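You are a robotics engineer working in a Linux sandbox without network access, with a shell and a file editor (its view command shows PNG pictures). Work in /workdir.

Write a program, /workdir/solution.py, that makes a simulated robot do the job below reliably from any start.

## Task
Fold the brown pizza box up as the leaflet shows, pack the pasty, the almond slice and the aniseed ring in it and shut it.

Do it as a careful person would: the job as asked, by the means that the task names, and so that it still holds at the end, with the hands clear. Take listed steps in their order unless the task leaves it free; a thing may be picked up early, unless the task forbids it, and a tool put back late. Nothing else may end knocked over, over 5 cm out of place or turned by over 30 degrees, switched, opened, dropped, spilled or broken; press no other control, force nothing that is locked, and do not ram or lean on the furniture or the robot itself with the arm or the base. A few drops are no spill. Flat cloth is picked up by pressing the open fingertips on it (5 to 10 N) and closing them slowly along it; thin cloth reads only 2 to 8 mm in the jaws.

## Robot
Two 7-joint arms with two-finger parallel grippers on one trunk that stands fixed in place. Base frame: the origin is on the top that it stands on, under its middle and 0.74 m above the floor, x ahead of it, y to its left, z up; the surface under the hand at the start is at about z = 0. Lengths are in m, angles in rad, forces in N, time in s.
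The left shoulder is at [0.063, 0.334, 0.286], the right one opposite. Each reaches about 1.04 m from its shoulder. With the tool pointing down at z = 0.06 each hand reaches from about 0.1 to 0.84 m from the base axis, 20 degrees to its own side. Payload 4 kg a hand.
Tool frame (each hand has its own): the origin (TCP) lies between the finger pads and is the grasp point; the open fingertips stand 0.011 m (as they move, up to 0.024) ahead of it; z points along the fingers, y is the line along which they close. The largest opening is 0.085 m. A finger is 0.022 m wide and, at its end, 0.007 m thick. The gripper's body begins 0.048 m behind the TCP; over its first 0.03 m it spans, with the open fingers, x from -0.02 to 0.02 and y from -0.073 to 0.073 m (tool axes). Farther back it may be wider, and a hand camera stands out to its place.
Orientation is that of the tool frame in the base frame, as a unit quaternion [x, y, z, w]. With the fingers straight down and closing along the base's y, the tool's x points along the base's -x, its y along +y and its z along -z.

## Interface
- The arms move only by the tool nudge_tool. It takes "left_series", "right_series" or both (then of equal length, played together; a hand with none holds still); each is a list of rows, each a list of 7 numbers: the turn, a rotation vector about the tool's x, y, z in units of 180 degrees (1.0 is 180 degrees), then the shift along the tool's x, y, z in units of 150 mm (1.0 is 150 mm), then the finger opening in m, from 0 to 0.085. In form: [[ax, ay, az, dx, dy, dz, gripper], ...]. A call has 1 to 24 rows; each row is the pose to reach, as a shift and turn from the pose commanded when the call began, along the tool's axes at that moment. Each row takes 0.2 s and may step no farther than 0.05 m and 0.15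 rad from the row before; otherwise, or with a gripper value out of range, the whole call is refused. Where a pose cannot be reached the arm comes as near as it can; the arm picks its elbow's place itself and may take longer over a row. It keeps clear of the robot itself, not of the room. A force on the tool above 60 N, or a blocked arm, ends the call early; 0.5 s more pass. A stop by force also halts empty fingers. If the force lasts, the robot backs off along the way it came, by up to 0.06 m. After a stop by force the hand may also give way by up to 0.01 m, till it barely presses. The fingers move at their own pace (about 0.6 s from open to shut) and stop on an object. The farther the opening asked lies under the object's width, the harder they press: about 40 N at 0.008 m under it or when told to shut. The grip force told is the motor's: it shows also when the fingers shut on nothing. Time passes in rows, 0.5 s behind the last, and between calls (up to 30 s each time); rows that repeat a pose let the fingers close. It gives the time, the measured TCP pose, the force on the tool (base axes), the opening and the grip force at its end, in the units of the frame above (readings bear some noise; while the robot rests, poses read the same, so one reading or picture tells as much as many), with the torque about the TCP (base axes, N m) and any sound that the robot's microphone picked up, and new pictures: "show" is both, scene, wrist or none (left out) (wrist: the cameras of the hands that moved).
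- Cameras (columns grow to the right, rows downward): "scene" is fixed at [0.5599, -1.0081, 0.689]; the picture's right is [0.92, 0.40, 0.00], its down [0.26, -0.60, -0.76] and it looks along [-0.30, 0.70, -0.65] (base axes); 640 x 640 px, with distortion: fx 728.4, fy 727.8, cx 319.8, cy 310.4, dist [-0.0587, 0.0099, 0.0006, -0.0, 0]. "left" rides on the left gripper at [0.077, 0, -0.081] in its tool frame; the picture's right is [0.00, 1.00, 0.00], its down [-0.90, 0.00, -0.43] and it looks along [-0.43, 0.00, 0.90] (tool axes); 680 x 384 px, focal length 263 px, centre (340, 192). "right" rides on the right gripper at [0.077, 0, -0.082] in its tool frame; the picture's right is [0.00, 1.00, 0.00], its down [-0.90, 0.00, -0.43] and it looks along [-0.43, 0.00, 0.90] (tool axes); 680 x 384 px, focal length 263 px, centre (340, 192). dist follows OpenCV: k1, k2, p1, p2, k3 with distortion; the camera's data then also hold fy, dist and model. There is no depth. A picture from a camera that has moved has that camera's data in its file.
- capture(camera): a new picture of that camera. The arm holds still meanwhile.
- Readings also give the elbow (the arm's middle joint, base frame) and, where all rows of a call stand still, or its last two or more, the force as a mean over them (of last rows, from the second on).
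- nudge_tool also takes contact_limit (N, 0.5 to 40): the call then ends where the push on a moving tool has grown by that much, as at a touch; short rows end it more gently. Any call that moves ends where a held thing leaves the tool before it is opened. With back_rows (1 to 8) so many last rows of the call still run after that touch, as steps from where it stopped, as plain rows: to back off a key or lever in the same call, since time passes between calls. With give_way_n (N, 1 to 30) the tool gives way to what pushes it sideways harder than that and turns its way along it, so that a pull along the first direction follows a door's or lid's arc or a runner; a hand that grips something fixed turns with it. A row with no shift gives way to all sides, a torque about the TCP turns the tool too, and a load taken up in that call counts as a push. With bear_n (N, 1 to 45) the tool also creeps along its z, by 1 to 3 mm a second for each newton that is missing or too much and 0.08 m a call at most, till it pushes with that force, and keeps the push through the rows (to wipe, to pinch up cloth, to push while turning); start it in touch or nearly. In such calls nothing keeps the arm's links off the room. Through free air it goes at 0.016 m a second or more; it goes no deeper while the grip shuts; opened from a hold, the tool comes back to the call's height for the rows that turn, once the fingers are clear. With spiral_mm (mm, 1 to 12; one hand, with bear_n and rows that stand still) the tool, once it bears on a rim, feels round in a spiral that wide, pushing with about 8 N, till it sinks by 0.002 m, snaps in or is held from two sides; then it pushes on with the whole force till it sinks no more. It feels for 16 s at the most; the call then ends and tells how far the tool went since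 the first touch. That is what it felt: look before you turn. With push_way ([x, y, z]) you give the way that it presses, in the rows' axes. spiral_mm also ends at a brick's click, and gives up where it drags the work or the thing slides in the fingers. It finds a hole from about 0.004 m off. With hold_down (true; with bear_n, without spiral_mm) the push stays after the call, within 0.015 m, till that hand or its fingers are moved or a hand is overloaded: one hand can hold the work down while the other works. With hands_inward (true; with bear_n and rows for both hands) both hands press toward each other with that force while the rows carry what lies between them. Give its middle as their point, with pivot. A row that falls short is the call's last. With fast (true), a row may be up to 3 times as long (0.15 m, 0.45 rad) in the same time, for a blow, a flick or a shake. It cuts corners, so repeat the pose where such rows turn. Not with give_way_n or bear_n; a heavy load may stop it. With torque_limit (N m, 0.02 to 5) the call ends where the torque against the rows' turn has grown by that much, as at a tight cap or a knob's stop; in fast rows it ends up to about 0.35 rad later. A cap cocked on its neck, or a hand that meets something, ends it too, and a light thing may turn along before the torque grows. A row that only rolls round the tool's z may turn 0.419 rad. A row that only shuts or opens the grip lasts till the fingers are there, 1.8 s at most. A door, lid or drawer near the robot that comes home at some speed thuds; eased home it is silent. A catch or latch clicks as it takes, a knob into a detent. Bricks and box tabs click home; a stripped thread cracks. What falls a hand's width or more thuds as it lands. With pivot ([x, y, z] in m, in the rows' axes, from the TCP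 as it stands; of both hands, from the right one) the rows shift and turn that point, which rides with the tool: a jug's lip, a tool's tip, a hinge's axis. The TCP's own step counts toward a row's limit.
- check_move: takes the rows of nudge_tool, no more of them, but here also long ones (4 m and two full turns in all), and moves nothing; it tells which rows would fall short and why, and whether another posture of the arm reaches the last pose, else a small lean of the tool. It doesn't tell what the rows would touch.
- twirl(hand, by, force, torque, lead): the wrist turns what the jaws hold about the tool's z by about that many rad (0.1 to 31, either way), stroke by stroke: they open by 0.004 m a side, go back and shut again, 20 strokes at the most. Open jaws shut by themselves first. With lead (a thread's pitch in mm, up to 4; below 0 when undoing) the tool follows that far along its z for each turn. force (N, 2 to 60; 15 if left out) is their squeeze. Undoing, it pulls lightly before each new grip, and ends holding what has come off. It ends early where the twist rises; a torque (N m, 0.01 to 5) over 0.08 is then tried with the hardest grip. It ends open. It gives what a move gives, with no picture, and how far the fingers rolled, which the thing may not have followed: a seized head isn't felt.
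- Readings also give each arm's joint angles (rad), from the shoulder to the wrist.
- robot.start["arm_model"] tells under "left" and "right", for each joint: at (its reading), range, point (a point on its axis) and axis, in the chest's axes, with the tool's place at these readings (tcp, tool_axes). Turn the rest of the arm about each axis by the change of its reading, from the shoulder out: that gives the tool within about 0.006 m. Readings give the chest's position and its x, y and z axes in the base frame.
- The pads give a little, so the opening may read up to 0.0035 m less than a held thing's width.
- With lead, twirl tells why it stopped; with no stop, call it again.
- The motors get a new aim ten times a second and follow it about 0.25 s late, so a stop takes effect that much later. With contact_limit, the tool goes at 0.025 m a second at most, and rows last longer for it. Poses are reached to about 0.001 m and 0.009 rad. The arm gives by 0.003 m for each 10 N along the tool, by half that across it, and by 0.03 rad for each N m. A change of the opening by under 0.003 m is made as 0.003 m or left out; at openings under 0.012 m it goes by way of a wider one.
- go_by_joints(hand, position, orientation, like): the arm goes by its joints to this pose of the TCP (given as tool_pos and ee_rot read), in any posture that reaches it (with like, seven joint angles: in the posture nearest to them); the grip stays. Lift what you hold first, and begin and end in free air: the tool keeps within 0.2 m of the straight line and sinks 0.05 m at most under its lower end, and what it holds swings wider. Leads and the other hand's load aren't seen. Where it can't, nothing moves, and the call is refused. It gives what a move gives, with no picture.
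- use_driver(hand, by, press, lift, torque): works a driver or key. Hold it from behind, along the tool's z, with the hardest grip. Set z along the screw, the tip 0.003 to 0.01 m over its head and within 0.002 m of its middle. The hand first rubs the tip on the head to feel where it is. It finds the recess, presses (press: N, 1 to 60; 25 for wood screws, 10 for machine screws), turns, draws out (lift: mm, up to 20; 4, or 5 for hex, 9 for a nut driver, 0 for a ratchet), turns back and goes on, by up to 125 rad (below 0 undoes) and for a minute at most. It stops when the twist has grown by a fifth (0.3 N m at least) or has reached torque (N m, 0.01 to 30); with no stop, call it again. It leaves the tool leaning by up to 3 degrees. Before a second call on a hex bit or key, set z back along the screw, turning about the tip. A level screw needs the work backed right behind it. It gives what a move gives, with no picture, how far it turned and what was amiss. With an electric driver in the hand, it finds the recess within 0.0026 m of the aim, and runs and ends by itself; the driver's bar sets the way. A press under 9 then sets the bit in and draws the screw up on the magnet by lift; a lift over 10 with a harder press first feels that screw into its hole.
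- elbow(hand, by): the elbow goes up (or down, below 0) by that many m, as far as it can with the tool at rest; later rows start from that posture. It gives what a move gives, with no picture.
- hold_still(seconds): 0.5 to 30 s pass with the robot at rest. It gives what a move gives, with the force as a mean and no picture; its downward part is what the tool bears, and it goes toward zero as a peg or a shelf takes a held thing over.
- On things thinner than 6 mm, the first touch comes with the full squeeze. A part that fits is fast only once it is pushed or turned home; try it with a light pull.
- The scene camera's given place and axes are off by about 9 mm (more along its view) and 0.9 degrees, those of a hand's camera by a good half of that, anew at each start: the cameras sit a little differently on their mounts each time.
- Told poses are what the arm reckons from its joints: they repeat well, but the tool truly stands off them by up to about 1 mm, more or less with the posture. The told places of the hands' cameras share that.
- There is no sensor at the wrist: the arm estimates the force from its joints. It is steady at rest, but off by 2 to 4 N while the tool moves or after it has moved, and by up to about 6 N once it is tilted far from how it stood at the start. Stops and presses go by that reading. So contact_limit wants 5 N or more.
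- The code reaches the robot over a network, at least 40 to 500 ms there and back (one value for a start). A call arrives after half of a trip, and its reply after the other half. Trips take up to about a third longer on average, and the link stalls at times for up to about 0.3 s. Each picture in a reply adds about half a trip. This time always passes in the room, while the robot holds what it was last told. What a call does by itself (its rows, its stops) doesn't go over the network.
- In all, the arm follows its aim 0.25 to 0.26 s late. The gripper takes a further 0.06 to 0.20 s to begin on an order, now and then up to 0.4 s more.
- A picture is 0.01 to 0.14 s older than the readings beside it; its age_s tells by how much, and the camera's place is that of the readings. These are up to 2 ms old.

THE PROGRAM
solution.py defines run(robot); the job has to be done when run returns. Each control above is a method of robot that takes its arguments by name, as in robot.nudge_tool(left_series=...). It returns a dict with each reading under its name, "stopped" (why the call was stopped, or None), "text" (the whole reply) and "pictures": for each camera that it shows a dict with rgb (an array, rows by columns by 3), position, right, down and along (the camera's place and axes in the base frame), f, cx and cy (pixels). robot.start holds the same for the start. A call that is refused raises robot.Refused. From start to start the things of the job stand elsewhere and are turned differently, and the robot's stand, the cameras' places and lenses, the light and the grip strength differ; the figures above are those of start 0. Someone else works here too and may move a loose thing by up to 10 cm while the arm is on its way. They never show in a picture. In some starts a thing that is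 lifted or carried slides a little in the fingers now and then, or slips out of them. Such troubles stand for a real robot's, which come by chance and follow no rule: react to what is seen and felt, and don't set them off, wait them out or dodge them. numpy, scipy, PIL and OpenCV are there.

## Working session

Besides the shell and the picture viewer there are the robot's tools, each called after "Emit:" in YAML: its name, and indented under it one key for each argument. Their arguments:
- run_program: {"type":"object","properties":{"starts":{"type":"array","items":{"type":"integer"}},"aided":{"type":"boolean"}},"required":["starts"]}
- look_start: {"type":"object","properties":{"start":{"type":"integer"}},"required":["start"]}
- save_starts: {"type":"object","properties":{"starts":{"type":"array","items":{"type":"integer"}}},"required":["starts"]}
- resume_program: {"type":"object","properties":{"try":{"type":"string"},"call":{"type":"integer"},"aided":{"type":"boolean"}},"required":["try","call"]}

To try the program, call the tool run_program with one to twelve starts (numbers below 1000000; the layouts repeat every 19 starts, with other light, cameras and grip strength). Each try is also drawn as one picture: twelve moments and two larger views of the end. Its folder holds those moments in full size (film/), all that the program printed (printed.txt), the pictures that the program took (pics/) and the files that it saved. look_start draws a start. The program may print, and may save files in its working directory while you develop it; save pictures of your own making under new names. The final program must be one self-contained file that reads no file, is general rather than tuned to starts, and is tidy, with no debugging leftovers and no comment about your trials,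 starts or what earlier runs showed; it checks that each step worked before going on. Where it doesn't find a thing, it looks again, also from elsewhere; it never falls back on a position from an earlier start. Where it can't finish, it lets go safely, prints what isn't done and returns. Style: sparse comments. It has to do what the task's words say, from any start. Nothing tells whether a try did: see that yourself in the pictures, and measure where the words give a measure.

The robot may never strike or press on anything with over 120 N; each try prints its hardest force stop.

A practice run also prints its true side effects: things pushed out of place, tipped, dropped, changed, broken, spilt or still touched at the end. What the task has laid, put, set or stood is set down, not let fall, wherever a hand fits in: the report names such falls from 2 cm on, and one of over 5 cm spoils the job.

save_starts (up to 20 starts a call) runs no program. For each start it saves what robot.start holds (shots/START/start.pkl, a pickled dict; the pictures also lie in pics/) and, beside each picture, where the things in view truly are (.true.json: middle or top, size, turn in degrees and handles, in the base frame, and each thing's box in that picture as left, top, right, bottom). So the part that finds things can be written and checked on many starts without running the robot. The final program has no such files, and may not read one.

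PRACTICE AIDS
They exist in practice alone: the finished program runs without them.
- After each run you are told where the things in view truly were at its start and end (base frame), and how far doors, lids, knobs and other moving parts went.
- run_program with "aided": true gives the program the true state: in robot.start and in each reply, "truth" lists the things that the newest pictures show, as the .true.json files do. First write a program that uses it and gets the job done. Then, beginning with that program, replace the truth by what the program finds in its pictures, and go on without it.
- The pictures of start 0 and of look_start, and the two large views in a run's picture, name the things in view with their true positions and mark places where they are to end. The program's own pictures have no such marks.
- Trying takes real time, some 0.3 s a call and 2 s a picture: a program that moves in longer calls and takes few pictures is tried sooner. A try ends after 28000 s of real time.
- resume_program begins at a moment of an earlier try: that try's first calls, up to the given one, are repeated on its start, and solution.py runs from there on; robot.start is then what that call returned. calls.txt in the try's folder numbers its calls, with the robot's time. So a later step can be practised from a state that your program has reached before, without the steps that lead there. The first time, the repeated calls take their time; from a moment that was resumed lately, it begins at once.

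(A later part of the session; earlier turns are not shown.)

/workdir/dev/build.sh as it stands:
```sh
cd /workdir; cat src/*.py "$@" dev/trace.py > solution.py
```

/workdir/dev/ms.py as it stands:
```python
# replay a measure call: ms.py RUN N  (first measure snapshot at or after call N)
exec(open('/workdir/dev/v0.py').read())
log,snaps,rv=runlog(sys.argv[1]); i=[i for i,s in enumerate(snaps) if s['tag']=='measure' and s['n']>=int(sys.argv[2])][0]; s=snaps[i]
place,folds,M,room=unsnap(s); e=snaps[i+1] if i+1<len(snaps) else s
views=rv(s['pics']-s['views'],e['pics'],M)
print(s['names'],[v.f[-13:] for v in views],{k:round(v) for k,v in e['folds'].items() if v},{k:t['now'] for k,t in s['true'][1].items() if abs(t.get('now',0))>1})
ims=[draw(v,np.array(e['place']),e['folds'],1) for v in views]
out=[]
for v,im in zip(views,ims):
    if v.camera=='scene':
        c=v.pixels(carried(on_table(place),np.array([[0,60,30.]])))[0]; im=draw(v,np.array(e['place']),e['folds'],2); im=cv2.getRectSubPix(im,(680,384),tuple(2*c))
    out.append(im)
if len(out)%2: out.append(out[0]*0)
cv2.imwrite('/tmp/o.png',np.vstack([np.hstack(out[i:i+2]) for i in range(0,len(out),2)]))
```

Emit:
resume_program:
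  try: "042_start1"
  call: 335
  aided: true

```text
start 1: the program ran to its end; ended at 797 s after 36 calls; force stops 0; side effects: none; picture: runs/043_start1/film.png
truly, at the start (base frame, m): brown pizza box middle [0.345, -0.419, 0.002], turned 17.0 degrees; pasty middle [0.609, -0.513, 0.023], turned 137.0 degrees; brown pizza box inside top [0.344, -0.417, 0.003], turned 17.0 degrees; almond slice middle [0.553, -0.574, 0.023], turned 137.0 degrees; aniseed ring middle [0.495, -0.637, 0.022], turned 137.0 degrees; brown pizza box inner wall middle [0.391, -0.567, 0.002], turned to 0.0 degrees (shut 90.0, open 0.0); baking board middle [0.553, -0.574, 0.006], turned 137.0 degrees; brown pizza box wall top middle [0.384, -0.546, 0.002], turned to 0.0 degrees (shut 90.0, open 0.0); brown pizza box right front ear middle [0.478, -0.494, 0.002], turned to 0.0 degrees (shut 90.0, open 0.0); brown pizza box front wall middle [0.377, -0.525, 0.002], turned to -0.0 degrees (shut 90.0, open 0.0); brown pizza box lid flap middle [0.251, -0.116, 0.002], turned to 0.0 degrees (shut 90.0, open 0.0); brown pizza box right lid wing middle [0.372, -0.181, 0.002], turned to 0.0 degrees (shut 90.0, open 0.0); brown pizza box leaflet middle [0.563, -0.186, 0.133], turned -50.0 degrees; brown pizza box left front ear middle [0.277, -0.557, 0.002], turned to 0.0 degrees (shut 90.0, open 0.0); brown pizza box right side middle [0.446, -0.387, 0.002], turned to 0.0 degrees (shut 90.0, open 0.0); brown pizza box lid middle [0.28, -0.212, 0.002], turned to 0.0 degrees (shut 90.0, open 0.0)
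truly, at the end (base frame, m): brown pizza box middle [0.36, -0.358, 0.002], turned 81.0 degrees; brown pizza box inside top [0.358, -0.358, 0.003], turned 81.0 degrees; brown pizza box lid middle [0.356, -0.357, 0.037], turned to 90.9 degrees (shut 90.0, open 0.0); brown pizza box left lid wing middle [0.344, -0.439, 0.023], turned to 86.9 degrees (shut 90.0, open 0.0); brown pizza box left side middle [0.346, -0.444, 0.021], turned to 89.4 degrees (shut 90.0, open 0.0); brown pizza box wall top middle [0.447, -0.372, 0.04], turned to 87.9 degrees (shut 90.0, open 0.0); brown pizza box lid flap middle [0.439, -0.371, 0.02], turned to 94.1 degrees (shut 90.0, open 0.0); brown pizza box inner wall middle [0.444, -0.372, 0.021], turned to 91.1 degrees (shut 90.0, open 0.0); brown pizza box front wall middle [0.451, -0.373, 0.021], turned to 89.2 degrees (shut 90.0, open 0.0); brown pizza box back wall middle [0.27, -0.343, 0.021], turned to 90.6 degrees (shut 90.0, open 0.0); brown pizza box right side middle [0.374, -0.273, 0.021], turned to 90.0 degrees (shut 90.0, open 0.0); baking board middle [0.553, -0.574, 0.006], turned 137.0 degrees; brown pizza box leaflet middle [0.563, -0.186, 0.133], turned -50.0 degrees
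truly, parts that move: brown pizza box inner wall turns from 90 (shut) to 0 (open) degrees: 0 at the start, 0 to 91.1 on the way, 91.1 at the end; brown pizza box wall top turns from 90 (shut) to 0 (open) degrees: 0 at the start, 0 to 90 on the way, 87.9 at the end; brown pizza box right front ear turns from 90 (shut) to 0 (open) degrees: 0 at the start, 0 to 0 on the way, 0 at the end; brown pizza box front wall turns from 90 (shut) to 0 (open) degrees: -0 at the start, -0 to 89.5 on the way, 89.2 at the end; brown pizza box lid flap turns from 90 (shut) to 0 (open) degrees: 0 at the start, 0 to 164.9 on the way, 94.1 at the end; brown pizza box right lid wing turns from 90 (shut) to 0 (open) degrees: 0 at the start, 0 to 95.7 on the way, 87 at the end; brown pizza box left front ear turns from 90 (shut) to 0 (open) degrees: 0 at the start, 0 to 89.5 on the way, 89.5 at the end; brown pizza box right side turns from 90 (shut) to 0 (open) degrees: 0 at the start, 0 to 92 on the way, 90 at the end
```

```bash
cd /workdir; cat runs/043*/trace.txt
```

```text
#335 0s RESUME
#335 0s SLIDE [ 360.2 -361.6   81.6] 11
#346 743s     pre [ 361.4 -358.5   81.6] err[0.9 1.  0. ] bw=43 lid=19 rw=53 lw=53(48)
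#346 743s     [ 361.4 -358.5   81.6] err[0.9 1.  0. ] 
#346 743s STEP lead the wings into the box l:at[125. 169.] tilt22@42 cam176 r:at[-125.  169.] tilt16@-180 cam0
#352 754s     pre [ 359.6 -359.    81.2] err[-0.9  0.4 -0.5] bw=46(44) lid=16(18) rw=55(52) lw=49
#357 762s     True [ 360.3 -357.7   80.6] err[0.1 0.3 0. ] bw=87 lid=61 rw=88 lw=90(87)
#357 762s STEP press the lid shut r:at[ 0. -5.] tilt0@-180 cam0
#363 775s     pre [ 359.9 -357.9   80.6] err[-0.4  0.1  0. ] bw=87 lid=62 rw=84(87) lw=93(87)
#368 787s     True [ 360.4 -358.1   80.5] err[ 0.4 -0.1 -0. ] bw=91 lid=88(91) rbe=80(90)
```

```bash
cd /workdir; cp -r src /tmp/src_043; OMP_NUM_THREADS=1 python dev/ms.py 043 366 >/dev/null; sh dev/build.sh
```

```text
(no output)
```

View /tmp/o.png

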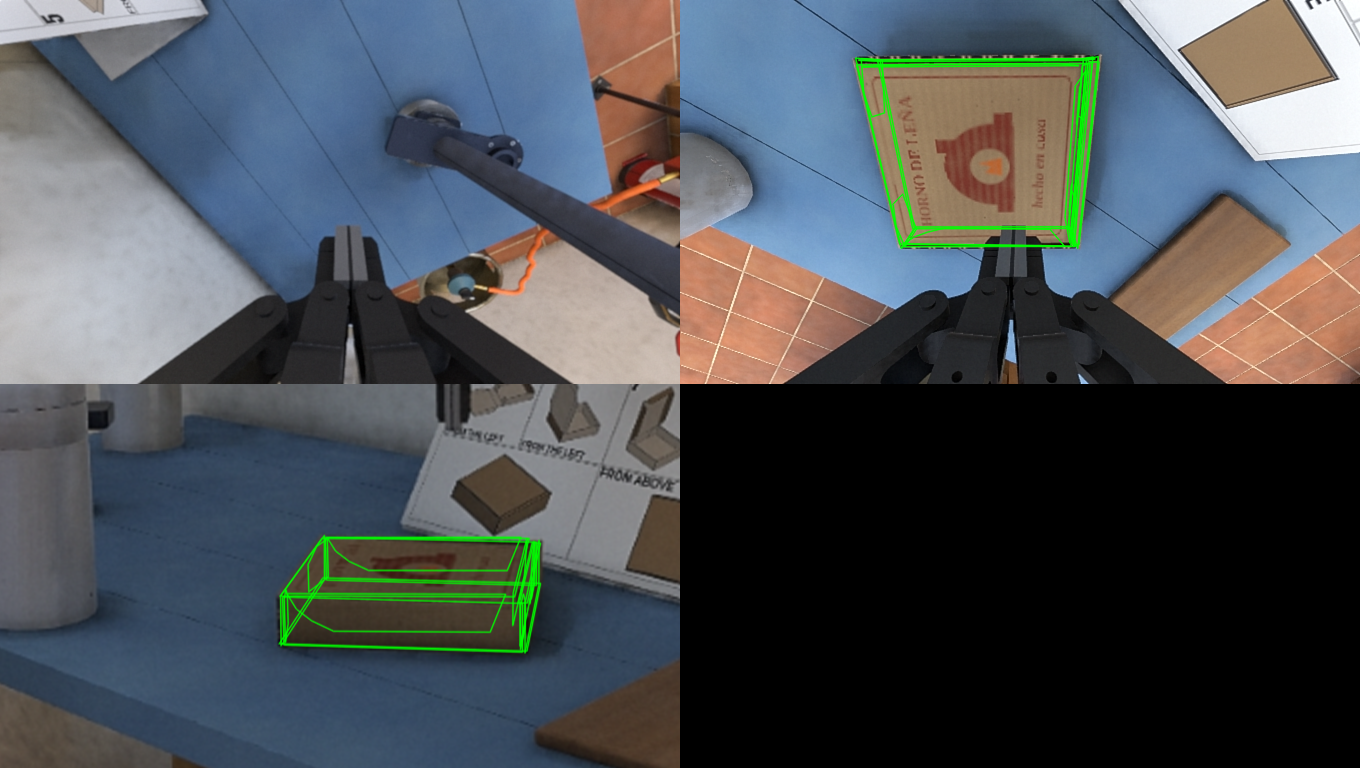

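Emit:
run_program:
  starts: [0,4,17]
  aided: true

```text
start 0: the program ran to its end; ended at 268 s after 108 calls; force stops 0; side effects: none; picture: runs/044_start0/film.png
truly, at the start (base frame, m): brown pizza box middle [0.263, -0.376, 0.002], turned 23.0 degrees; pasty middle [0.459, -0.542, 0.023], turned -28.0 degrees; brown pizza box inside top [0.262, -0.375, 0.003], turned 23.0 degrees; almond slice middle [0.499, -0.469, 0.023], turned -28.0 degrees; aniseed ring middle [0.539, -0.394, 0.022], turned -28.0 degrees; brown pizza box leaflet middle [0.42, -0.046, 0.133], turned -32.0 degrees; brown pizza box inner wall middle [0.324, -0.519, 0.002], turned to 0.0 degrees (shut 90.0, open 0.0); baking board middle [0.499, -0.469, 0.006], turned -28.0 degrees; brown pizza box wall top middle [0.315, -0.499, 0.002], turned to 0.0 degrees (shut 90.0, open 0.0); brown pizza box right front ear middle [0.404, -0.438, 0.002], turned to 0.0 degrees (shut 90.0, open 0.0); brown pizza box front wall middle [0.306, -0.478, 0.002], turned to -0.0 degrees (shut 90.0, open 0.0); brown pizza box left front ear middle [0.21, -0.52, 0.002], turned to 0.0 degrees (shut 90.0, open 0.0); brown pizza box right side middle [0.36, -0.335, 0.002], turned to 0.0 degrees (shut 90.0, open 0.0); brown pizza box left side middle [0.166, -0.418, 0.002], turned to 0.0 degrees (shut 90.0, open 0.0)
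truly, at the end (base frame, m): brown pizza box middle [0.266, -0.345, 0.002], turned 89.0 degrees; pasty middle [0.459, -0.542, 0.023], turned -28.0 degrees; brown pizza box inside top [0.264, -0.345, 0.003], turned 89.0 degrees; almond slice middle [0.499, -0.469, 0.023], turned -28.0 degrees; aniseed ring middle [0.539, -0.394, 0.022], turned -28.0 degrees; brown pizza box leaflet middle [0.42, -0.046, 0.133], turned -32.0 degrees; brown pizza box left front ear middle [0.371, -0.449, 0.019], turned to -35.0 degrees (shut 90.0, open 0.0); brown pizza box left side middle [0.264, -0.434, 0.021], turned to 84.3 degrees (shut 90.0, open 0.0); brown pizza box left back ear middle [0.175, -0.41, 0.022], turned to 86.8 degrees (shut 90.0, open 0.0); baking board middle [0.499, -0.469, 0.006], turned -28.0 degrees; brown pizza box front wall middle [0.377, -0.347, 0.002], turned to 0.1 degrees (shut 90.0, open 0.0); brown pizza box wall top middle [0.399, -0.348, 0.002], turned to -0.0 degrees (shut 90.0, open 0.0); brown pizza box inner wall middle [0.421, -0.348, 0.002], turned to -0.0 degrees (shut 90.0, open 0.0); brown pizza box back wall middle [0.155, -0.343, 0.002], turned to 0.0 degrees (shut 90.0, open 0.0); brown pizza box right side middle [0.267, -0.257, 0.021], turned to 85.7 degrees (shut 90.0, open 0.0)
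truly, parts that move: brown pizza box inner wall turns from 90 (shut) to 0 (open) degrees: 0 at the start, 0 to 0 on the way, -0 at the end; brown pizza box wall top turns from 90 (shut) to 0 (open) degrees: 0 at the start, 0 to 0 on the way, -0 at the end; brown pizza box right front ear turns from 90 (shut) to 0 (open) degrees: 0 at the start, -68.4 to 0 on the way, -36.6 at the end; brown pizza box front wall turns from 90 (shut) to 0 (open) degrees: -0 at the start, -0 to 0.1 on the way, 0.1 at the end; brown pizza box left front ear turns from 90 (shut) to 0 (open) degrees: 0 at the start, -65 to 0.2 on the way, -35 at the end; brown pizza box right side turns from 90 (shut) to 0 (open) degrees: 0 at the start, 0 to 157.4 on the way, 85.7 at the end; brown pizza box left side turns from 90 (shut) to 0 (open) degrees: 0 at the start, 0 to 156.4 on the way, 84.3 at the end; brown pizza box right back ear turns from 90 (shut) to 0 (open) degrees: 0 at the start, -68.3 to 144.8 on the way, 83.6 at the end
Stopped: the box is not in sight. Not done: fold the box, pack the pasty, pack the almond slice, pack the aniseed ring, shut the box.

start 4: the program ran to its end; ended at 83 s after 28 calls; force stops 0; side effects: none; picture: runs/044_start4/film.png
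truly, at the start (base frame, m): brown pizza box middle [0.279, -0.443, 0.002], turned 69.0 degrees; pasty middle [0.542, -0.549, 0.023], turned 134.0 degrees; brown pizza box inside top [0.278, -0.442, 0.003], turned 69.0 degrees; almond slice middle [0.482, -0.607, 0.023], turned 134.0 degrees; aniseed ring middle [0.421, -0.666, 0.022], turned 134.0 degrees; baking board middle [0.482, -0.607, 0.006], turned 134.0 degrees; brown pizza box left front ear middle [0.346, -0.581, 0.002], turned to 0.0 degrees (shut 90.0, open 0.0); brown pizza box inner wall middle [0.424, -0.498, 0.002], turned to 0.0 degrees (shut 90.0, open 0.0); brown pizza box wall top middle [0.404, -0.49, 0.002], turned to 0.0 degrees (shut 90.0, open 0.0); brown pizza box front wall middle [0.383, -0.482, 0.002], turned to -0.0 degrees (shut 90.0, open 0.0); brown pizza box leaflet middle [0.562, -0.206, 0.133], turned -54.0 degrees; brown pizza box left side middle [0.242, -0.542, 0.002], turned to 0.0 degrees (shut 90.0, open 0.0); brown pizza box right front ear middle [0.421, -0.384, 0.002], turned to 0.0 degrees (shut 90.0, open 0.0); brown pizza box right side middle [0.317, -0.344, 0.002], turned to 0.0 degrees (shut 90.0, open 0.0); brown pizza box right back ear middle [0.214, -0.305, 0.002], turned to 0.0 degrees (shut 90.0, open 0.0); brown pizza box left back ear middle [0.139, -0.502, 0.002], turned to 0.0 degrees (shut 90.0, open 0.0)
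truly, at the end (base frame, m): brown pizza box middle [0.279, -0.443, 0.002], turned 69.0 degrees; pasty middle [0.542, -0.549, 0.023], turned 134.0 degrees; brown pizza box inside top [0.278, -0.442, 0.003], turned 69.0 degrees; almond slice middle [0.482, -0.607, 0.023], turned 134.0 degrees; aniseed ring middle [0.421, -0.666, 0.022], turned 134.0 degrees; brown pizza box left front ear middle [0.346, -0.581, 0.002], turned to 0.0 degrees (shut 90.0, open 0.0); brown pizza box front wall middle [0.383, -0.482, 0.002], turned to -0.0 degrees (shut 90.0, open 0.0); brown pizza box wall top middle [0.404, -0.49, 0.002], turned to 0.0 degrees (shut 90.0, open 0.0); brown pizza box left side middle [0.242, -0.542, 0.002], turned to 0.0 degrees (shut 90.0, open 0.0); brown pizza box inner wall middle [0.424, -0.498, 0.002], turned to 0.0 degrees (shut 90.0, open 0.0); baking board middle [0.482, -0.607, 0.006], turned 134.0 degrees; brown pizza box right front ear middle [0.421, -0.384, 0.002], turned to 0.0 degrees (shut 90.0, open 0.0); brown pizza box right side middle [0.317, -0.344, 0.002], turned to 0.0 degrees (shut 90.0, open 0.0); brown pizza box left back ear middle [0.139, -0.502, 0.002], turned to 0.0 degrees (shut 90.0, open 0.0); brown pizza box back wall middle [0.176, -0.404, 0.002], turned to -0.0 degrees (shut 90.0, open 0.0); brown pizza box right back ear middle [0.214, -0.305, 0.002], turned to 0.0 degrees (shut 90.0, open 0.0)
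truly, parts that move: brown pizza box left front ear turns from 90 (shut) to 0 (open) degrees: 0 at the start, 0 to 0 on the way, 0 at the end; brown pizza box inner wall turns from 90 (shut) to 0 (open) degrees: 0 at the start, 0 to 0 on the way, 0 at the end; brown pizza box wall top turns from 90 (shut) to 0 (open) degrees: 0 at the start, 0 to 0 on the way, 0 at the end; brown pizza box front wall turns from 90 (shut) to 0 (open) degrees: -0 at the start, -0 to -0 on the way, -0 at the end; brown pizza box left side turns from 90 (shut) to 0 (open) degrees: 0 at the start, 0 to 0 on the way, 0 at the end; brown pizza box right front ear turns from 90 (shut) to 0 (open) degrees: 0 at the start, 0 to 0 on the way, 0 at the end; brown pizza box right side turns from 90 (shut) to 0 (open) degrees: 0 at the start, 0 to 0 on the way, 0 at the end; brown pizza box right back ear turns from 90 (shut) to 0 (open) degrees: 0 at the start, 0 to 0 on the way, 0 at the end
Stopped: there is no room to fold up the left side. Not done: fold the box, pack the pasty, pack the almond slice, pack the aniseed ring, shut the box.

start 17: the program ran to its end; ended at 172 s after 51 calls; force stops 0; side effects: none; picture: runs/044_start17/film.png
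truly, at the start (base frame, m): brown pizza box middle [0.06, -0.16, 0.002], turned -5.0 degrees; pasty middle [0.356, -0.493, 0.023], turned 82.0 degrees; brown pizza box inside top [0.06, -0.158, 0.003], turned -5.0 degrees; almond slice middle [0.273, -0.482, 0.023], turned 82.0 degrees; aniseed ring middle [0.189, -0.471, 0.022], turned 82.0 degrees; brown pizza box leaflet middle [0.412, -0.047, 0.133], turned -89.0 degrees; baking board middle [0.273, -0.482, 0.006], turned 82.0 degrees; brown pizza box right back ear middle [0.174, -0.059, 0.002], turned to 0.0 degrees (shut 90.0, open 0.0)
truly, at the end (base frame, m): brown pizza box middle [0.06, -0.16, 0.002], turned -5.0 degrees; pasty middle [0.356, -0.493, 0.023], turned 82.0 degrees; brown pizza box inside top [0.06, -0.158, 0.003], turned -5.0 degrees; almond slice middle [0.273, -0.482, 0.023], turned 82.0 degrees; aniseed ring middle [0.189, -0.471, 0.022], turned 82.0 degrees; brown pizza box leaflet middle [0.412, -0.047, 0.133], turned -89.0 degrees; baking board middle [0.273, -0.482, 0.006], turned 82.0 degrees; brown pizza box right lid wing middle [0.175, 0.05, 0.002], turned to 0.0 degrees (shut 90.0, open 0.0); brown pizza box right back ear middle [0.174, -0.059, 0.002], turned to 0.0 degrees (shut 90.0, open 0.0); brown pizza box lid flap middle [0.087, 0.157, 0.002], turned to 0.0 degrees (shut 90.0, open 0.0); brown pizza box lid middle [0.078, 0.056, 0.002], turned to 0.0 degrees (shut 90.0, open 0.0)
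truly, parts that move: brown pizza box right back ear turns from 90 (shut) to 0 (open) degrees: 0 at the start, 0 to 0 on the way, 0 at the end; brown pizza box right lid wing turns from 90 (shut) to 0 (open) degrees: 0 at the start, 0 to 0 on the way, 0 at the end; brown pizza box lid flap turns from 90 (shut) to 0 (open) degrees: 0 at the start, 0 to 0 on the way, 0 at the end; brown pizza box lid turns from 90 (shut) to 0 (open) degrees: 0 at the start, 0 to 0 on the way, 0 at the end; brown pizza box back wall turns from 90 (shut) to 0 (open) degrees: -0 at the start, -0 to -0 on the way, -0 at the end; brown pizza box left back ear turns from 90 (shut) to 0 (open) degrees: 0 at the start, 0 to 0 on the way, 0 at the end; brown pizza box left lid wing turns from 90 (shut) to 0 (open) degrees: 0 at the start, 0 to 0 on the way, 0 at the end; brown pizza box left side turns from 90 (shut) to 0 (open) degrees: 0 at the start, 0 to 0 on the way, 0 at the end
Stopped: the flat box, the board or the leaflet is not in sight. Not done: find the things, fold the box, pack the pasty, pack the almond slice, pack the aniseed ring, shut the box.
```

```bash
cd /workdir && ls && ls src dev runs | head -120 && wc -l src/*.py
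```

```text
dev
pics
runs
shots
solution.py
src
start0
dev:
an1.py
an2.py
an3.py
an4.py
an5.py
armdata.py
build.sh
e1.py
e10.py
e11.py
e12.py
e13.py
e14.py
e15.py
e16.py
e17.py
e18.py
e19.py
e2.py
e20.py
e21.py
e22.py
e23.py
e24.py
e3.py
e4.py
e5.py
e6.py
e7.py
e8.py
e9.py
ed.py
fitk.py
kin.py
lg.py
lib0.py
mall.py
maps.py
mk.sh
ms.py
resume.py
s1.py
sheet.py
trace.py
v0.py
v1.py
v2.py
vis.py
x1.py
x2.py
x3.py

runs:
002_start1
003_start1
004_start0
005_start0
006_start0
007_start0
008_start0
009_start0
010_start1
011_start1
012_start1
013_start1
014_start1
015_start1
016_start1
017_start1
018_start1
019_start1
020_start1
021_start1
022_start1
023_start1
024_start1
025_start1
026_start1
027_start1
028_start1
029_start1
030_start1
031_start0
031_start4
032_start1
033_start1
034_start1
035_start13
035_start4
036_start17
036_start4
037_start1
038_start1
039_start1
040_start1
041_start1
042_start1
043_start1
044_start0
044_start17
044_start4

src:
10_base.py
20_arm.py
30_box.py
40_moves.py
45_steps.py
50_plan.py
60_see.py
70_rig.py
80_job.py
   87 src/10_base.py
  150 src/20_arm.py
  120 src/30_box.py
  263 src/40_moves.py
  112 src/45_steps.py
  248 src/50_plan.py
  231 src/60_see.py
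  151 src/70_rig.py
  263 src/80_job.py
 1625 total
```

```bash
cd /workdir && cat src/10_base.py src/20_arm.py src/30_box.py
```

```text
"""Folds the pizza box, packs the three pastries into it and shuts it.

Lengths are in mm, angles in degrees (joints in rad), forces in N; poses are 4 x 4 matrices.
The box's frame lies on the table under the middle of its floor, with y toward the lid.
"""
import contextlib
import itertools
import re
from collections import namedtuple
from functools import cache, partial

import cv2
import numpy as np
from scipy import ndimage, optimize, sparse, spatial
from scipy.spatial.transform import Rotation

X, Y, Z = np.eye(3)


class Failed(Exception):
    """A step could not be carried out."""


# ---------------------------------------------------------------- geometry

def cos(angle):
    return np.cos(np.radians(angle))


def sin(angle):
    return np.sin(np.radians(angle))


def ray(angle):
    return np.array([cos(angle), sin(angle)])


def norm(vectors):
    return np.linalg.norm(vectors, axis=-1)


def wrap(angle, half=180):
    return (angle + half) % (2 * half) - half


def turn(axis, angle):
    cross = np.cross(np.eye(3), axis)
    angle = np.asarray(angle)[..., None, None]
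    return np.eye(3) + sin(angle) * cross + (1 - cos(angle)) * (cross @ cross)


def pose_of(position, axes):
    pose = np.zeros(np.broadcast_shapes(np.shape(position)[:-1], axes.shape[:-2]) + (4, 4))
    pose[..., :3, :3], pose[..., :3, 3], pose[..., 3, 3] = axes, position, 1
    return pose


def on_table(place):
    """The pose of a place (x, y, yaw)."""
    place = np.asarray(place, float)
    return pose_of(place * [1, 1, 0], turn(Z, place[..., 2]))


def seen_from(origin, place):
    """A place in the frame of another."""
    return (place - origin) @ turn(Z, origin[2])


def carried(pose, points):
    return points @ np.swapaxes(pose[..., :3, :3], -1, -2) + pose[..., None, :3, 3]


def shifted(pose, by):
    return pose_of(pose[..., :3, 3] + by, pose[..., :3, :3])


def down(camera_side, tilt=0, toward=0):
    """Tool axes with the fingers down, the wrist tilted toward a heading."""
    upright = turn(Z, camera_side) @ np.diag([1.0, -1.0, -1.0])
    return turn([-sin(toward), cos(toward), 0], tilt) @ upright


def tip_length(gap):
    """How far the fingertips stand ahead of the TCP."""
    return np.sqrt(57.5 ** 2 - (gap / 2 - 5.5) ** 2) - 33


# ---------------------------------------------------------------- arms

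UPPER_ARM, FOREARM, HAND = 420.8, 314.3, 309.5
CAMERA = np.array([77, 0, -81.5])
JOINT_SIGNS = {'left': (-1, 1, 1, 1, 1, 1, 1), 'right': (1, 1, -1, 1, -1, 1, -1)}
JOINT_GIVE = np.array([0.8, 1, 1.2, 0.8, 2, 2.8, 2]) / 1000  # rad for each N m
LONGEST_LEAD = 31  # an arm that lags its aim by much more counts as blocked


class Arm:
    """One arm's kinematics and what it was last told."""

    def __init__(self, name, start):
        points = (np.array(start['arm_model'][name]['point']) + start['chest position']) * 1000
        self.name = name
        self.shoulder = np.array([*points[0, :2], points[1, 2]])
        self.signs = np.array(JOINT_SIGNS[name])
        self.read(start)
        self.aim, self.gap = self.pose, min(self.opening, 85)
        heading = np.degrees(np.arctan2(*(self.pose[:2, 3] - self.shoulder[:2])[::-1]))
        self.rest = self.posture(pose_of((*self.shoulder[:2] + 330 * ray(heading), 370), down(heading)))[0]

    def read(self, reply):
        axes = Rotation.from_quat(reply[self.name + '_ee_rot']).as_matrix()
        self.pose = pose_of(np.array(reply[self.name + '_tool_pos']) * 1000, axes)
        self.joints = self.signs * reply[self.name + '_joint angles']
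        self.force = np.array(reply[self.name + '_ft_force'])
        self.opening = reply[self.name + '_finger_gap'] * 1000
        self.squeeze = reply[self.name + '_finger_force']

    def links(self, joints):
        """Elbow, wrist, tool pose and joint axes."""
        frames, frame = [], np.eye(3)
        for i in range(7):
            frame = frame @ turn((Z, Y)[i % 2], np.degrees(joints[..., i]))
            frames.append(frame)
        elbow = self.shoulder + UPPER_ARM * frames[1][..., 2]
        wrist = elbow + FOREARM * frames[3][..., 2]
        tool = pose_of(wrist + HAND * frame[..., 2], frame * [-1, -1, 1])
        return elbow, wrist, tool, [f[..., 2 - i % 2] for i, f in enumerate(frames)]

    def posture(self, pose, like=None):
        """Elbow-up joints for a pose, and the room that they leave."""
        wrist = pose[..., :3, 3] - HAND * pose[..., :3, 2] - self.shoulder
        span = norm(wrist)
        heading = np.arctan2(wrist[..., 1], wrist[..., 0])
        bend = np.arccos(np.clip((span ** 2 - UPPER_ARM ** 2 - FOREARM ** 2)
                                 / (2 * UPPER_ARM * FOREARM), -1, 1))
        lift = (np.arctan2(norm(wrist[..., :2]), wrist[..., 2])
                - np.arctan2(FOREARM * np.sin(bend), UPPER_ARM + FOREARM * np.cos(bend)))
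        forearm = turn(Z, np.degrees(heading)) @ turn(Y, np.degrees(lift + bend))
        rest = np.swapaxes(forearm, -1, -2) @ (pose[..., :3, :3] * [-1, -1, 1])
        swing = wrap(np.arctan2(rest[..., 1, 2], rest[..., 0, 2]), np.pi / 2)
        twist = np.arctan2(rest[..., 1, 0] - rest[..., 0, 1], rest[..., 0, 0] + rest[..., 1, 1])
        if like is None:
            flip = abs(wrap(twist - swing, np.pi)) > np.pi - abs(swing)
            swing = wrap(swing + np.pi * flip, np.pi)
            roll = wrap(twist - swing, np.pi)
        else:
            swing = like[..., 4] + wrap(swing - like[..., 4], np.pi / 2)
            roll = like[..., 6] + wrap(twist - swing - like[..., 6], np.pi)
        nod = np.arctan2(rest[..., 0, 2] * np.cos(swing) + rest[..., 1, 2] * np.sin(swing),
                         rest[..., 2, 2])
        joints = np.stack([heading, lift, 0 * lift, bend, swing, nod, roll], -1)
        return joints, joint_room(joints)

    def jacobian(self, joints):
        """The tool's pose and its motion by joint, in m and rad."""
        elbow, wrist, tool, axes = self.links(joints)
        levers = (tool[:3, 3] - [self.shoulder, self.shoulder, elbow, elbow, wrist, wrist, wrist]) / 1000
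        return tool, np.hstack([np.cross(axes, levers), axes]).T

    def follow(self, joints, poses):
        """The joints that the arm takes on its way through some poses."""
        passed = []
        for pose in poses:
            for _ in range(30):
                tool, jacobian = self.jacobian(joints)
                miss = np.r_[(pose - tool)[:3, 3] / 1000,
                             Rotation.from_matrix(pose[:3, :3] @ tool[:3, :3].T).as_rotvec()]
                change = jacobian.T @ np.linalg.solve(jacobian @ jacobian.T + 1e-4 * np.eye(6), miss)
                joints = joints + change / max(1, norm(change) / 0.1)
                if norm(change) < 0.03:
                    break
            passed.append(joints)
        return np.array(passed)

    def loaded(self, pose, force, at):
        """The pose to ask for so that the springy arm stands at pose and pushes at a point."""
        jacobian, along = self.jacobian(self.joints)[1], pose[:3, 2]
        wrench = np.r_[force, np.cross(at - pose[:3, 3], force) / 1000]
        give = jacobian @ (JOINT_GIVE * (jacobian.T @ wrench))
        flange = 0.004 * (wrench[3:] + np.cross(0.14 * along, force))
        shift = 1000 * give[:3] + 0.28 * along * (along @ force) + np.cross(flange, 140 * along)
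        part = LONGEST_LEAD / max(LONGEST_LEAD, norm(shift))
        twist = Rotation.from_rotvec(part * (give[3:] + 0.0116 * wrench[3:] + flange))
        return pose_of(pose[:3, 3] + part * shift, twist.as_matrix() @ pose[:3, :3])

    def balls(self, joints, gap):
        """Centres and radii of balls that cover the arm and its hand."""
        elbow, wrist, tool, _ = self.links(joints)
        centres, radii = hand_balls(tool, gap)
        limbs = ([elbow + (wrist - elbow) * part for part in (0, 0.2, 0.4, 0.6, 0.8)]
                 + [elbow + (self.shoulder - elbow) * part for part in (0.15, 0.3, 0.45, 0.6)])
        return (np.concatenate([centres, np.stack(limbs, -2)], -2),
                np.r_[radii, 68, 52, 46, 42, 48, 56, 52, 50, 50])


def joint_room(joints):
    """Roughly how many mm the tool can go before a joint reaches its end."""
    ends = np.array([2.95, 2.1, 2.95, 2.52, 2.95, 1.97, 2.95])
    room = ((ends - abs(joints)) * [150, 300, 150, 310, 150, 200, 150]).min(-1)
    return np.minimum(room, 90 * (joints[..., 3] * abs(joints[..., 3]) - 0.07))


def hand_balls(tool, gap):
    balls = [(0, 0, 68, 20), (0, 0, 104, 40), (-36, 0, 101, 25), (81, 0, 98, 22),
             (0, 0, 150, 42), (0, 0, 200, 40), (0, 0, 255, 44), (0, 0, HAND, 56)]
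    for s in (-1, 1):
        balls += [(0, s * gap / 2, 12 - tip_length(gap), 12), (0, s * gap / 2, 8, 13),
                  (0, s * (16 + 0.45 * gap), 30, 15), (0, s * (32 + 0.25 * gap), 47, 16),
                  (0, s * (42 + 0.12 * gap), 68, 21), (50, s * 22, 150, 30)]
    balls = np.array(balls)
    return carried(tool, balls[:, :3] * [1, 1, -1]), balls[:, 3]


Solid = namedtuple('Solid', 'pose half radius', defaults=[0])
ROBOT_BODY = [
    *(Solid(pose_of((60, y, 150), np.eye(3)), (0, 0, 150), 54) for y in (-330, 330)),
    *(Solid(pose_of((60, y, 286), np.eye(3)), (0, 0, 0), 70) for y in (-330, 330)),
    Solid(pose_of((0, 0, 25), np.eye(3)), (0, 0, 25), 49),
    Solid(pose_of((-25, 0, 80), np.eye(3)), (92, 30, 22)),
    Solid(pose_of((-90, 0, 430), turn(Y, -14.5)), (0, 0, 360), 20)]


def clearance(centres, radii, solids):
    """The least distance between balls and rounded boxes."""
    least = np.full(centres.shape[:-2], np.inf)
    for solid in solids:
        outside = abs((centres - solid.pose[:3, 3]) @ solid.pose[:3, :3]) - solid.half
        distance = norm(np.maximum(outside, 0)) + np.minimum(outside.max(-1), 0)
        least = np.minimum(least, (distance - solid.radius - radii).min(-1))
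    return least


def apart(balls, others):
    distance = norm(balls[0][..., :, None, :] - others[0][..., None, :, :])
    return (distance - balls[1][:, None] - others[1]).min((-1, -2))


# ---------------------------------------------------------------- the things

CARD = 2.8
HALF_WIDTH, HALF_DEPTH, WALL, RIM, LID, FLAP = 86.5, 91.5, 38.2, 6.8, 173.0, 29.0
Panel = namedtuple('Panel', 'parent hinge outward outline')


def cut_panels():
    """The flat blank: each panel's parent, a point of its crease, its way out and its outline."""
    def mirrored(*half):
        return np.array([*half, *((-x, y) for x, y in half[::-1])], float)

    panels = {
        'floor': Panel(None, None, None, mirrored((86.5, -91.5), (86.5, 91.5))),
        'front wall': Panel('floor', -91.5 * Y, -Y, mirrored((86.5, -129.7), (86.5, -91.5))),
        'rim': Panel('front wall', -129.7 * Y, -Y, mirrored((83, -136.5), (83, -129.7))),
        'inner wall': Panel('rim', -136.5 * Y, -Y, mirrored((81, -171.5), (83, -136.5))),
        'back wall': Panel('floor', 91.5 * Y, Y, mirrored((86.5, 91.5), (86.5, 129.7))),
        'lid': Panel('back wall', 129.7 * Y, Y, mirrored((82, 129.7), (82, 302.7))),
        'flap': Panel('lid', 302.7 * Y, Y, mirrored((77, 302.7), (65, 331.5)))}
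    for s, side in ((1, 'right'), (-1, 'left')):
        def outline(*points):
            return (np.array(points, float) * [s, 1])[::s]

        panels[side + ' side'] = Panel('floor', s * 86.5 * X, s * X, outline(
            (86.5, -88.2), (123.5, -88.2), (123.5, 88.2), (86.5, 88.2)))
        panels[side + ' front ear'] = Panel(side + ' side', -88.2 * Y, -Y, outline(
            (89, -136), (112, -136), (122, -118), (122, -88.2), (89, -88.2)))
        panels[side + ' back ear'] = Panel(side + ' side', 88.2 * Y, Y, outline(
            (89, 88.2), (122, 88.2), (122, 113), (112, 133), (89, 133)))
        panels[side + ' wing'] = Panel('lid', s * 82 * X, s * X, outline(
            (82, 134.5), (94, 141), (103, 152), (111, 168), (111, 284), (82, 296)))
        panels[side + ' tab'] = Panel('inner wall', -171.5 * Y, -Y, outline(
            (32, -174.3), (63, -174.3), (64.5, -171.5), (30.5, -171.5)))
    return panels


PANELS = cut_panels()


def panel_poses(folds):
    poses = {'floor': np.eye(4)}
    for name, panel in list(PANELS.items())[1:]:
        axes = turn(np.cross(panel.outward, Z), folds.get(name, 0))
        hinge = panel.hinge + CARD / 2 * Z
        poses[name] = poses[panel.parent] @ pose_of(hinge - axes @ hinge, axes)
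    return poses


def prism(outline, height):
    return np.array([(x, y, z) for z in (0, height) for x, y in outline])


def box_corners(folds):
    """The corners of each panel in the box's frame."""
    return {name: carried(pose, prism(PANELS[name].outline, CARD))
            for name, pose in panel_poses(folds).items()}


def box_solids(folds):
    solids = []
    for name, pose in panel_poses(folds).items():
        corners = prism(PANELS[name].outline, CARD)
        low, high = corners.min(0), corners.max(0)
        solids.append(Solid(pose @ pose_of((low + high) / 2, np.eye(3)), (high - low) / 2))
    return solids


def box_edges(folds):
    """Points along the edges of all panels."""
    points = []
    for corners in box_corners(folds).values():
        ring = corners[len(corners) // 2:]
        for a, b in zip(ring, np.roll(ring, 1, 0)):
            points += list(np.linspace(a, b, int(norm(b - a) / 25) + 1, endpoint=False))
    return np.array(points)


def solid_corners(solid, margin):
    return carried(solid.pose, np.array(list(itertools.product((-1, 1), repeat=3))) * np.add(solid.half, margin))


def board_solid(place):
    """The board with what lies on it."""
    return Solid(shifted(on_table(place), 17 * Z), (57.5, 130, 17))


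def leaflet_solid(place):
    """The leaning leaflet and the space behind it."""
    face = on_table(place) @ pose_of((0, -96, 0), turn(X, -27))
    return Solid(face @ pose_of((0, 100, 148), np.eye(3)), (210, 100, 150))


def rectangle(x, y, z, spacing):
    """Points round a rectangle with these half lengths."""
    ring = np.array([(x, y, z), (-x, y, z), (-x, -y, z), (x, -y, z)], float)
    return np.vstack([np.linspace(a, b, int(norm(b - a) / spacing) + 1, endpoint=False)
                      for a, b in zip(ring, np.roll(ring, 1, 0))])


def pasty_outline(margin):
    arc = ray(np.linspace(10, 170, 15)).T * (42 + margin, 37 + margin) - (0, 18.5)
    return np.c_[np.vstack([arc, np.linspace((-38, -18.5 - margin), (38, -18.5 - margin), 11)]), np.full(26, 7)]


def slice_outline(margin):
    return rectangle(35 + margin, 19 + margin, 22, 9)


def ring_outline(margin):
    return np.c_[(26 + margin) * ray(np.arange(0, 360, 15)).T, np.full(24, 11)]


# A pastry is gripped across its y, or at one of its other turns.
Food = namedtuple('Food', 'name outline colour width turns slot')
FOODS = [Food('pasty', pasty_outline, 'crust', 37, (0, 180), (38, 0, 90)),
         Food('almond slice', slice_outline, 'icing', 38, (0, 180), (-38, -28, 90)),
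         Food('aniseed ring', ring_outline, 'crust', 54, range(0, 360, 45), (-33, 42, 90))]
```

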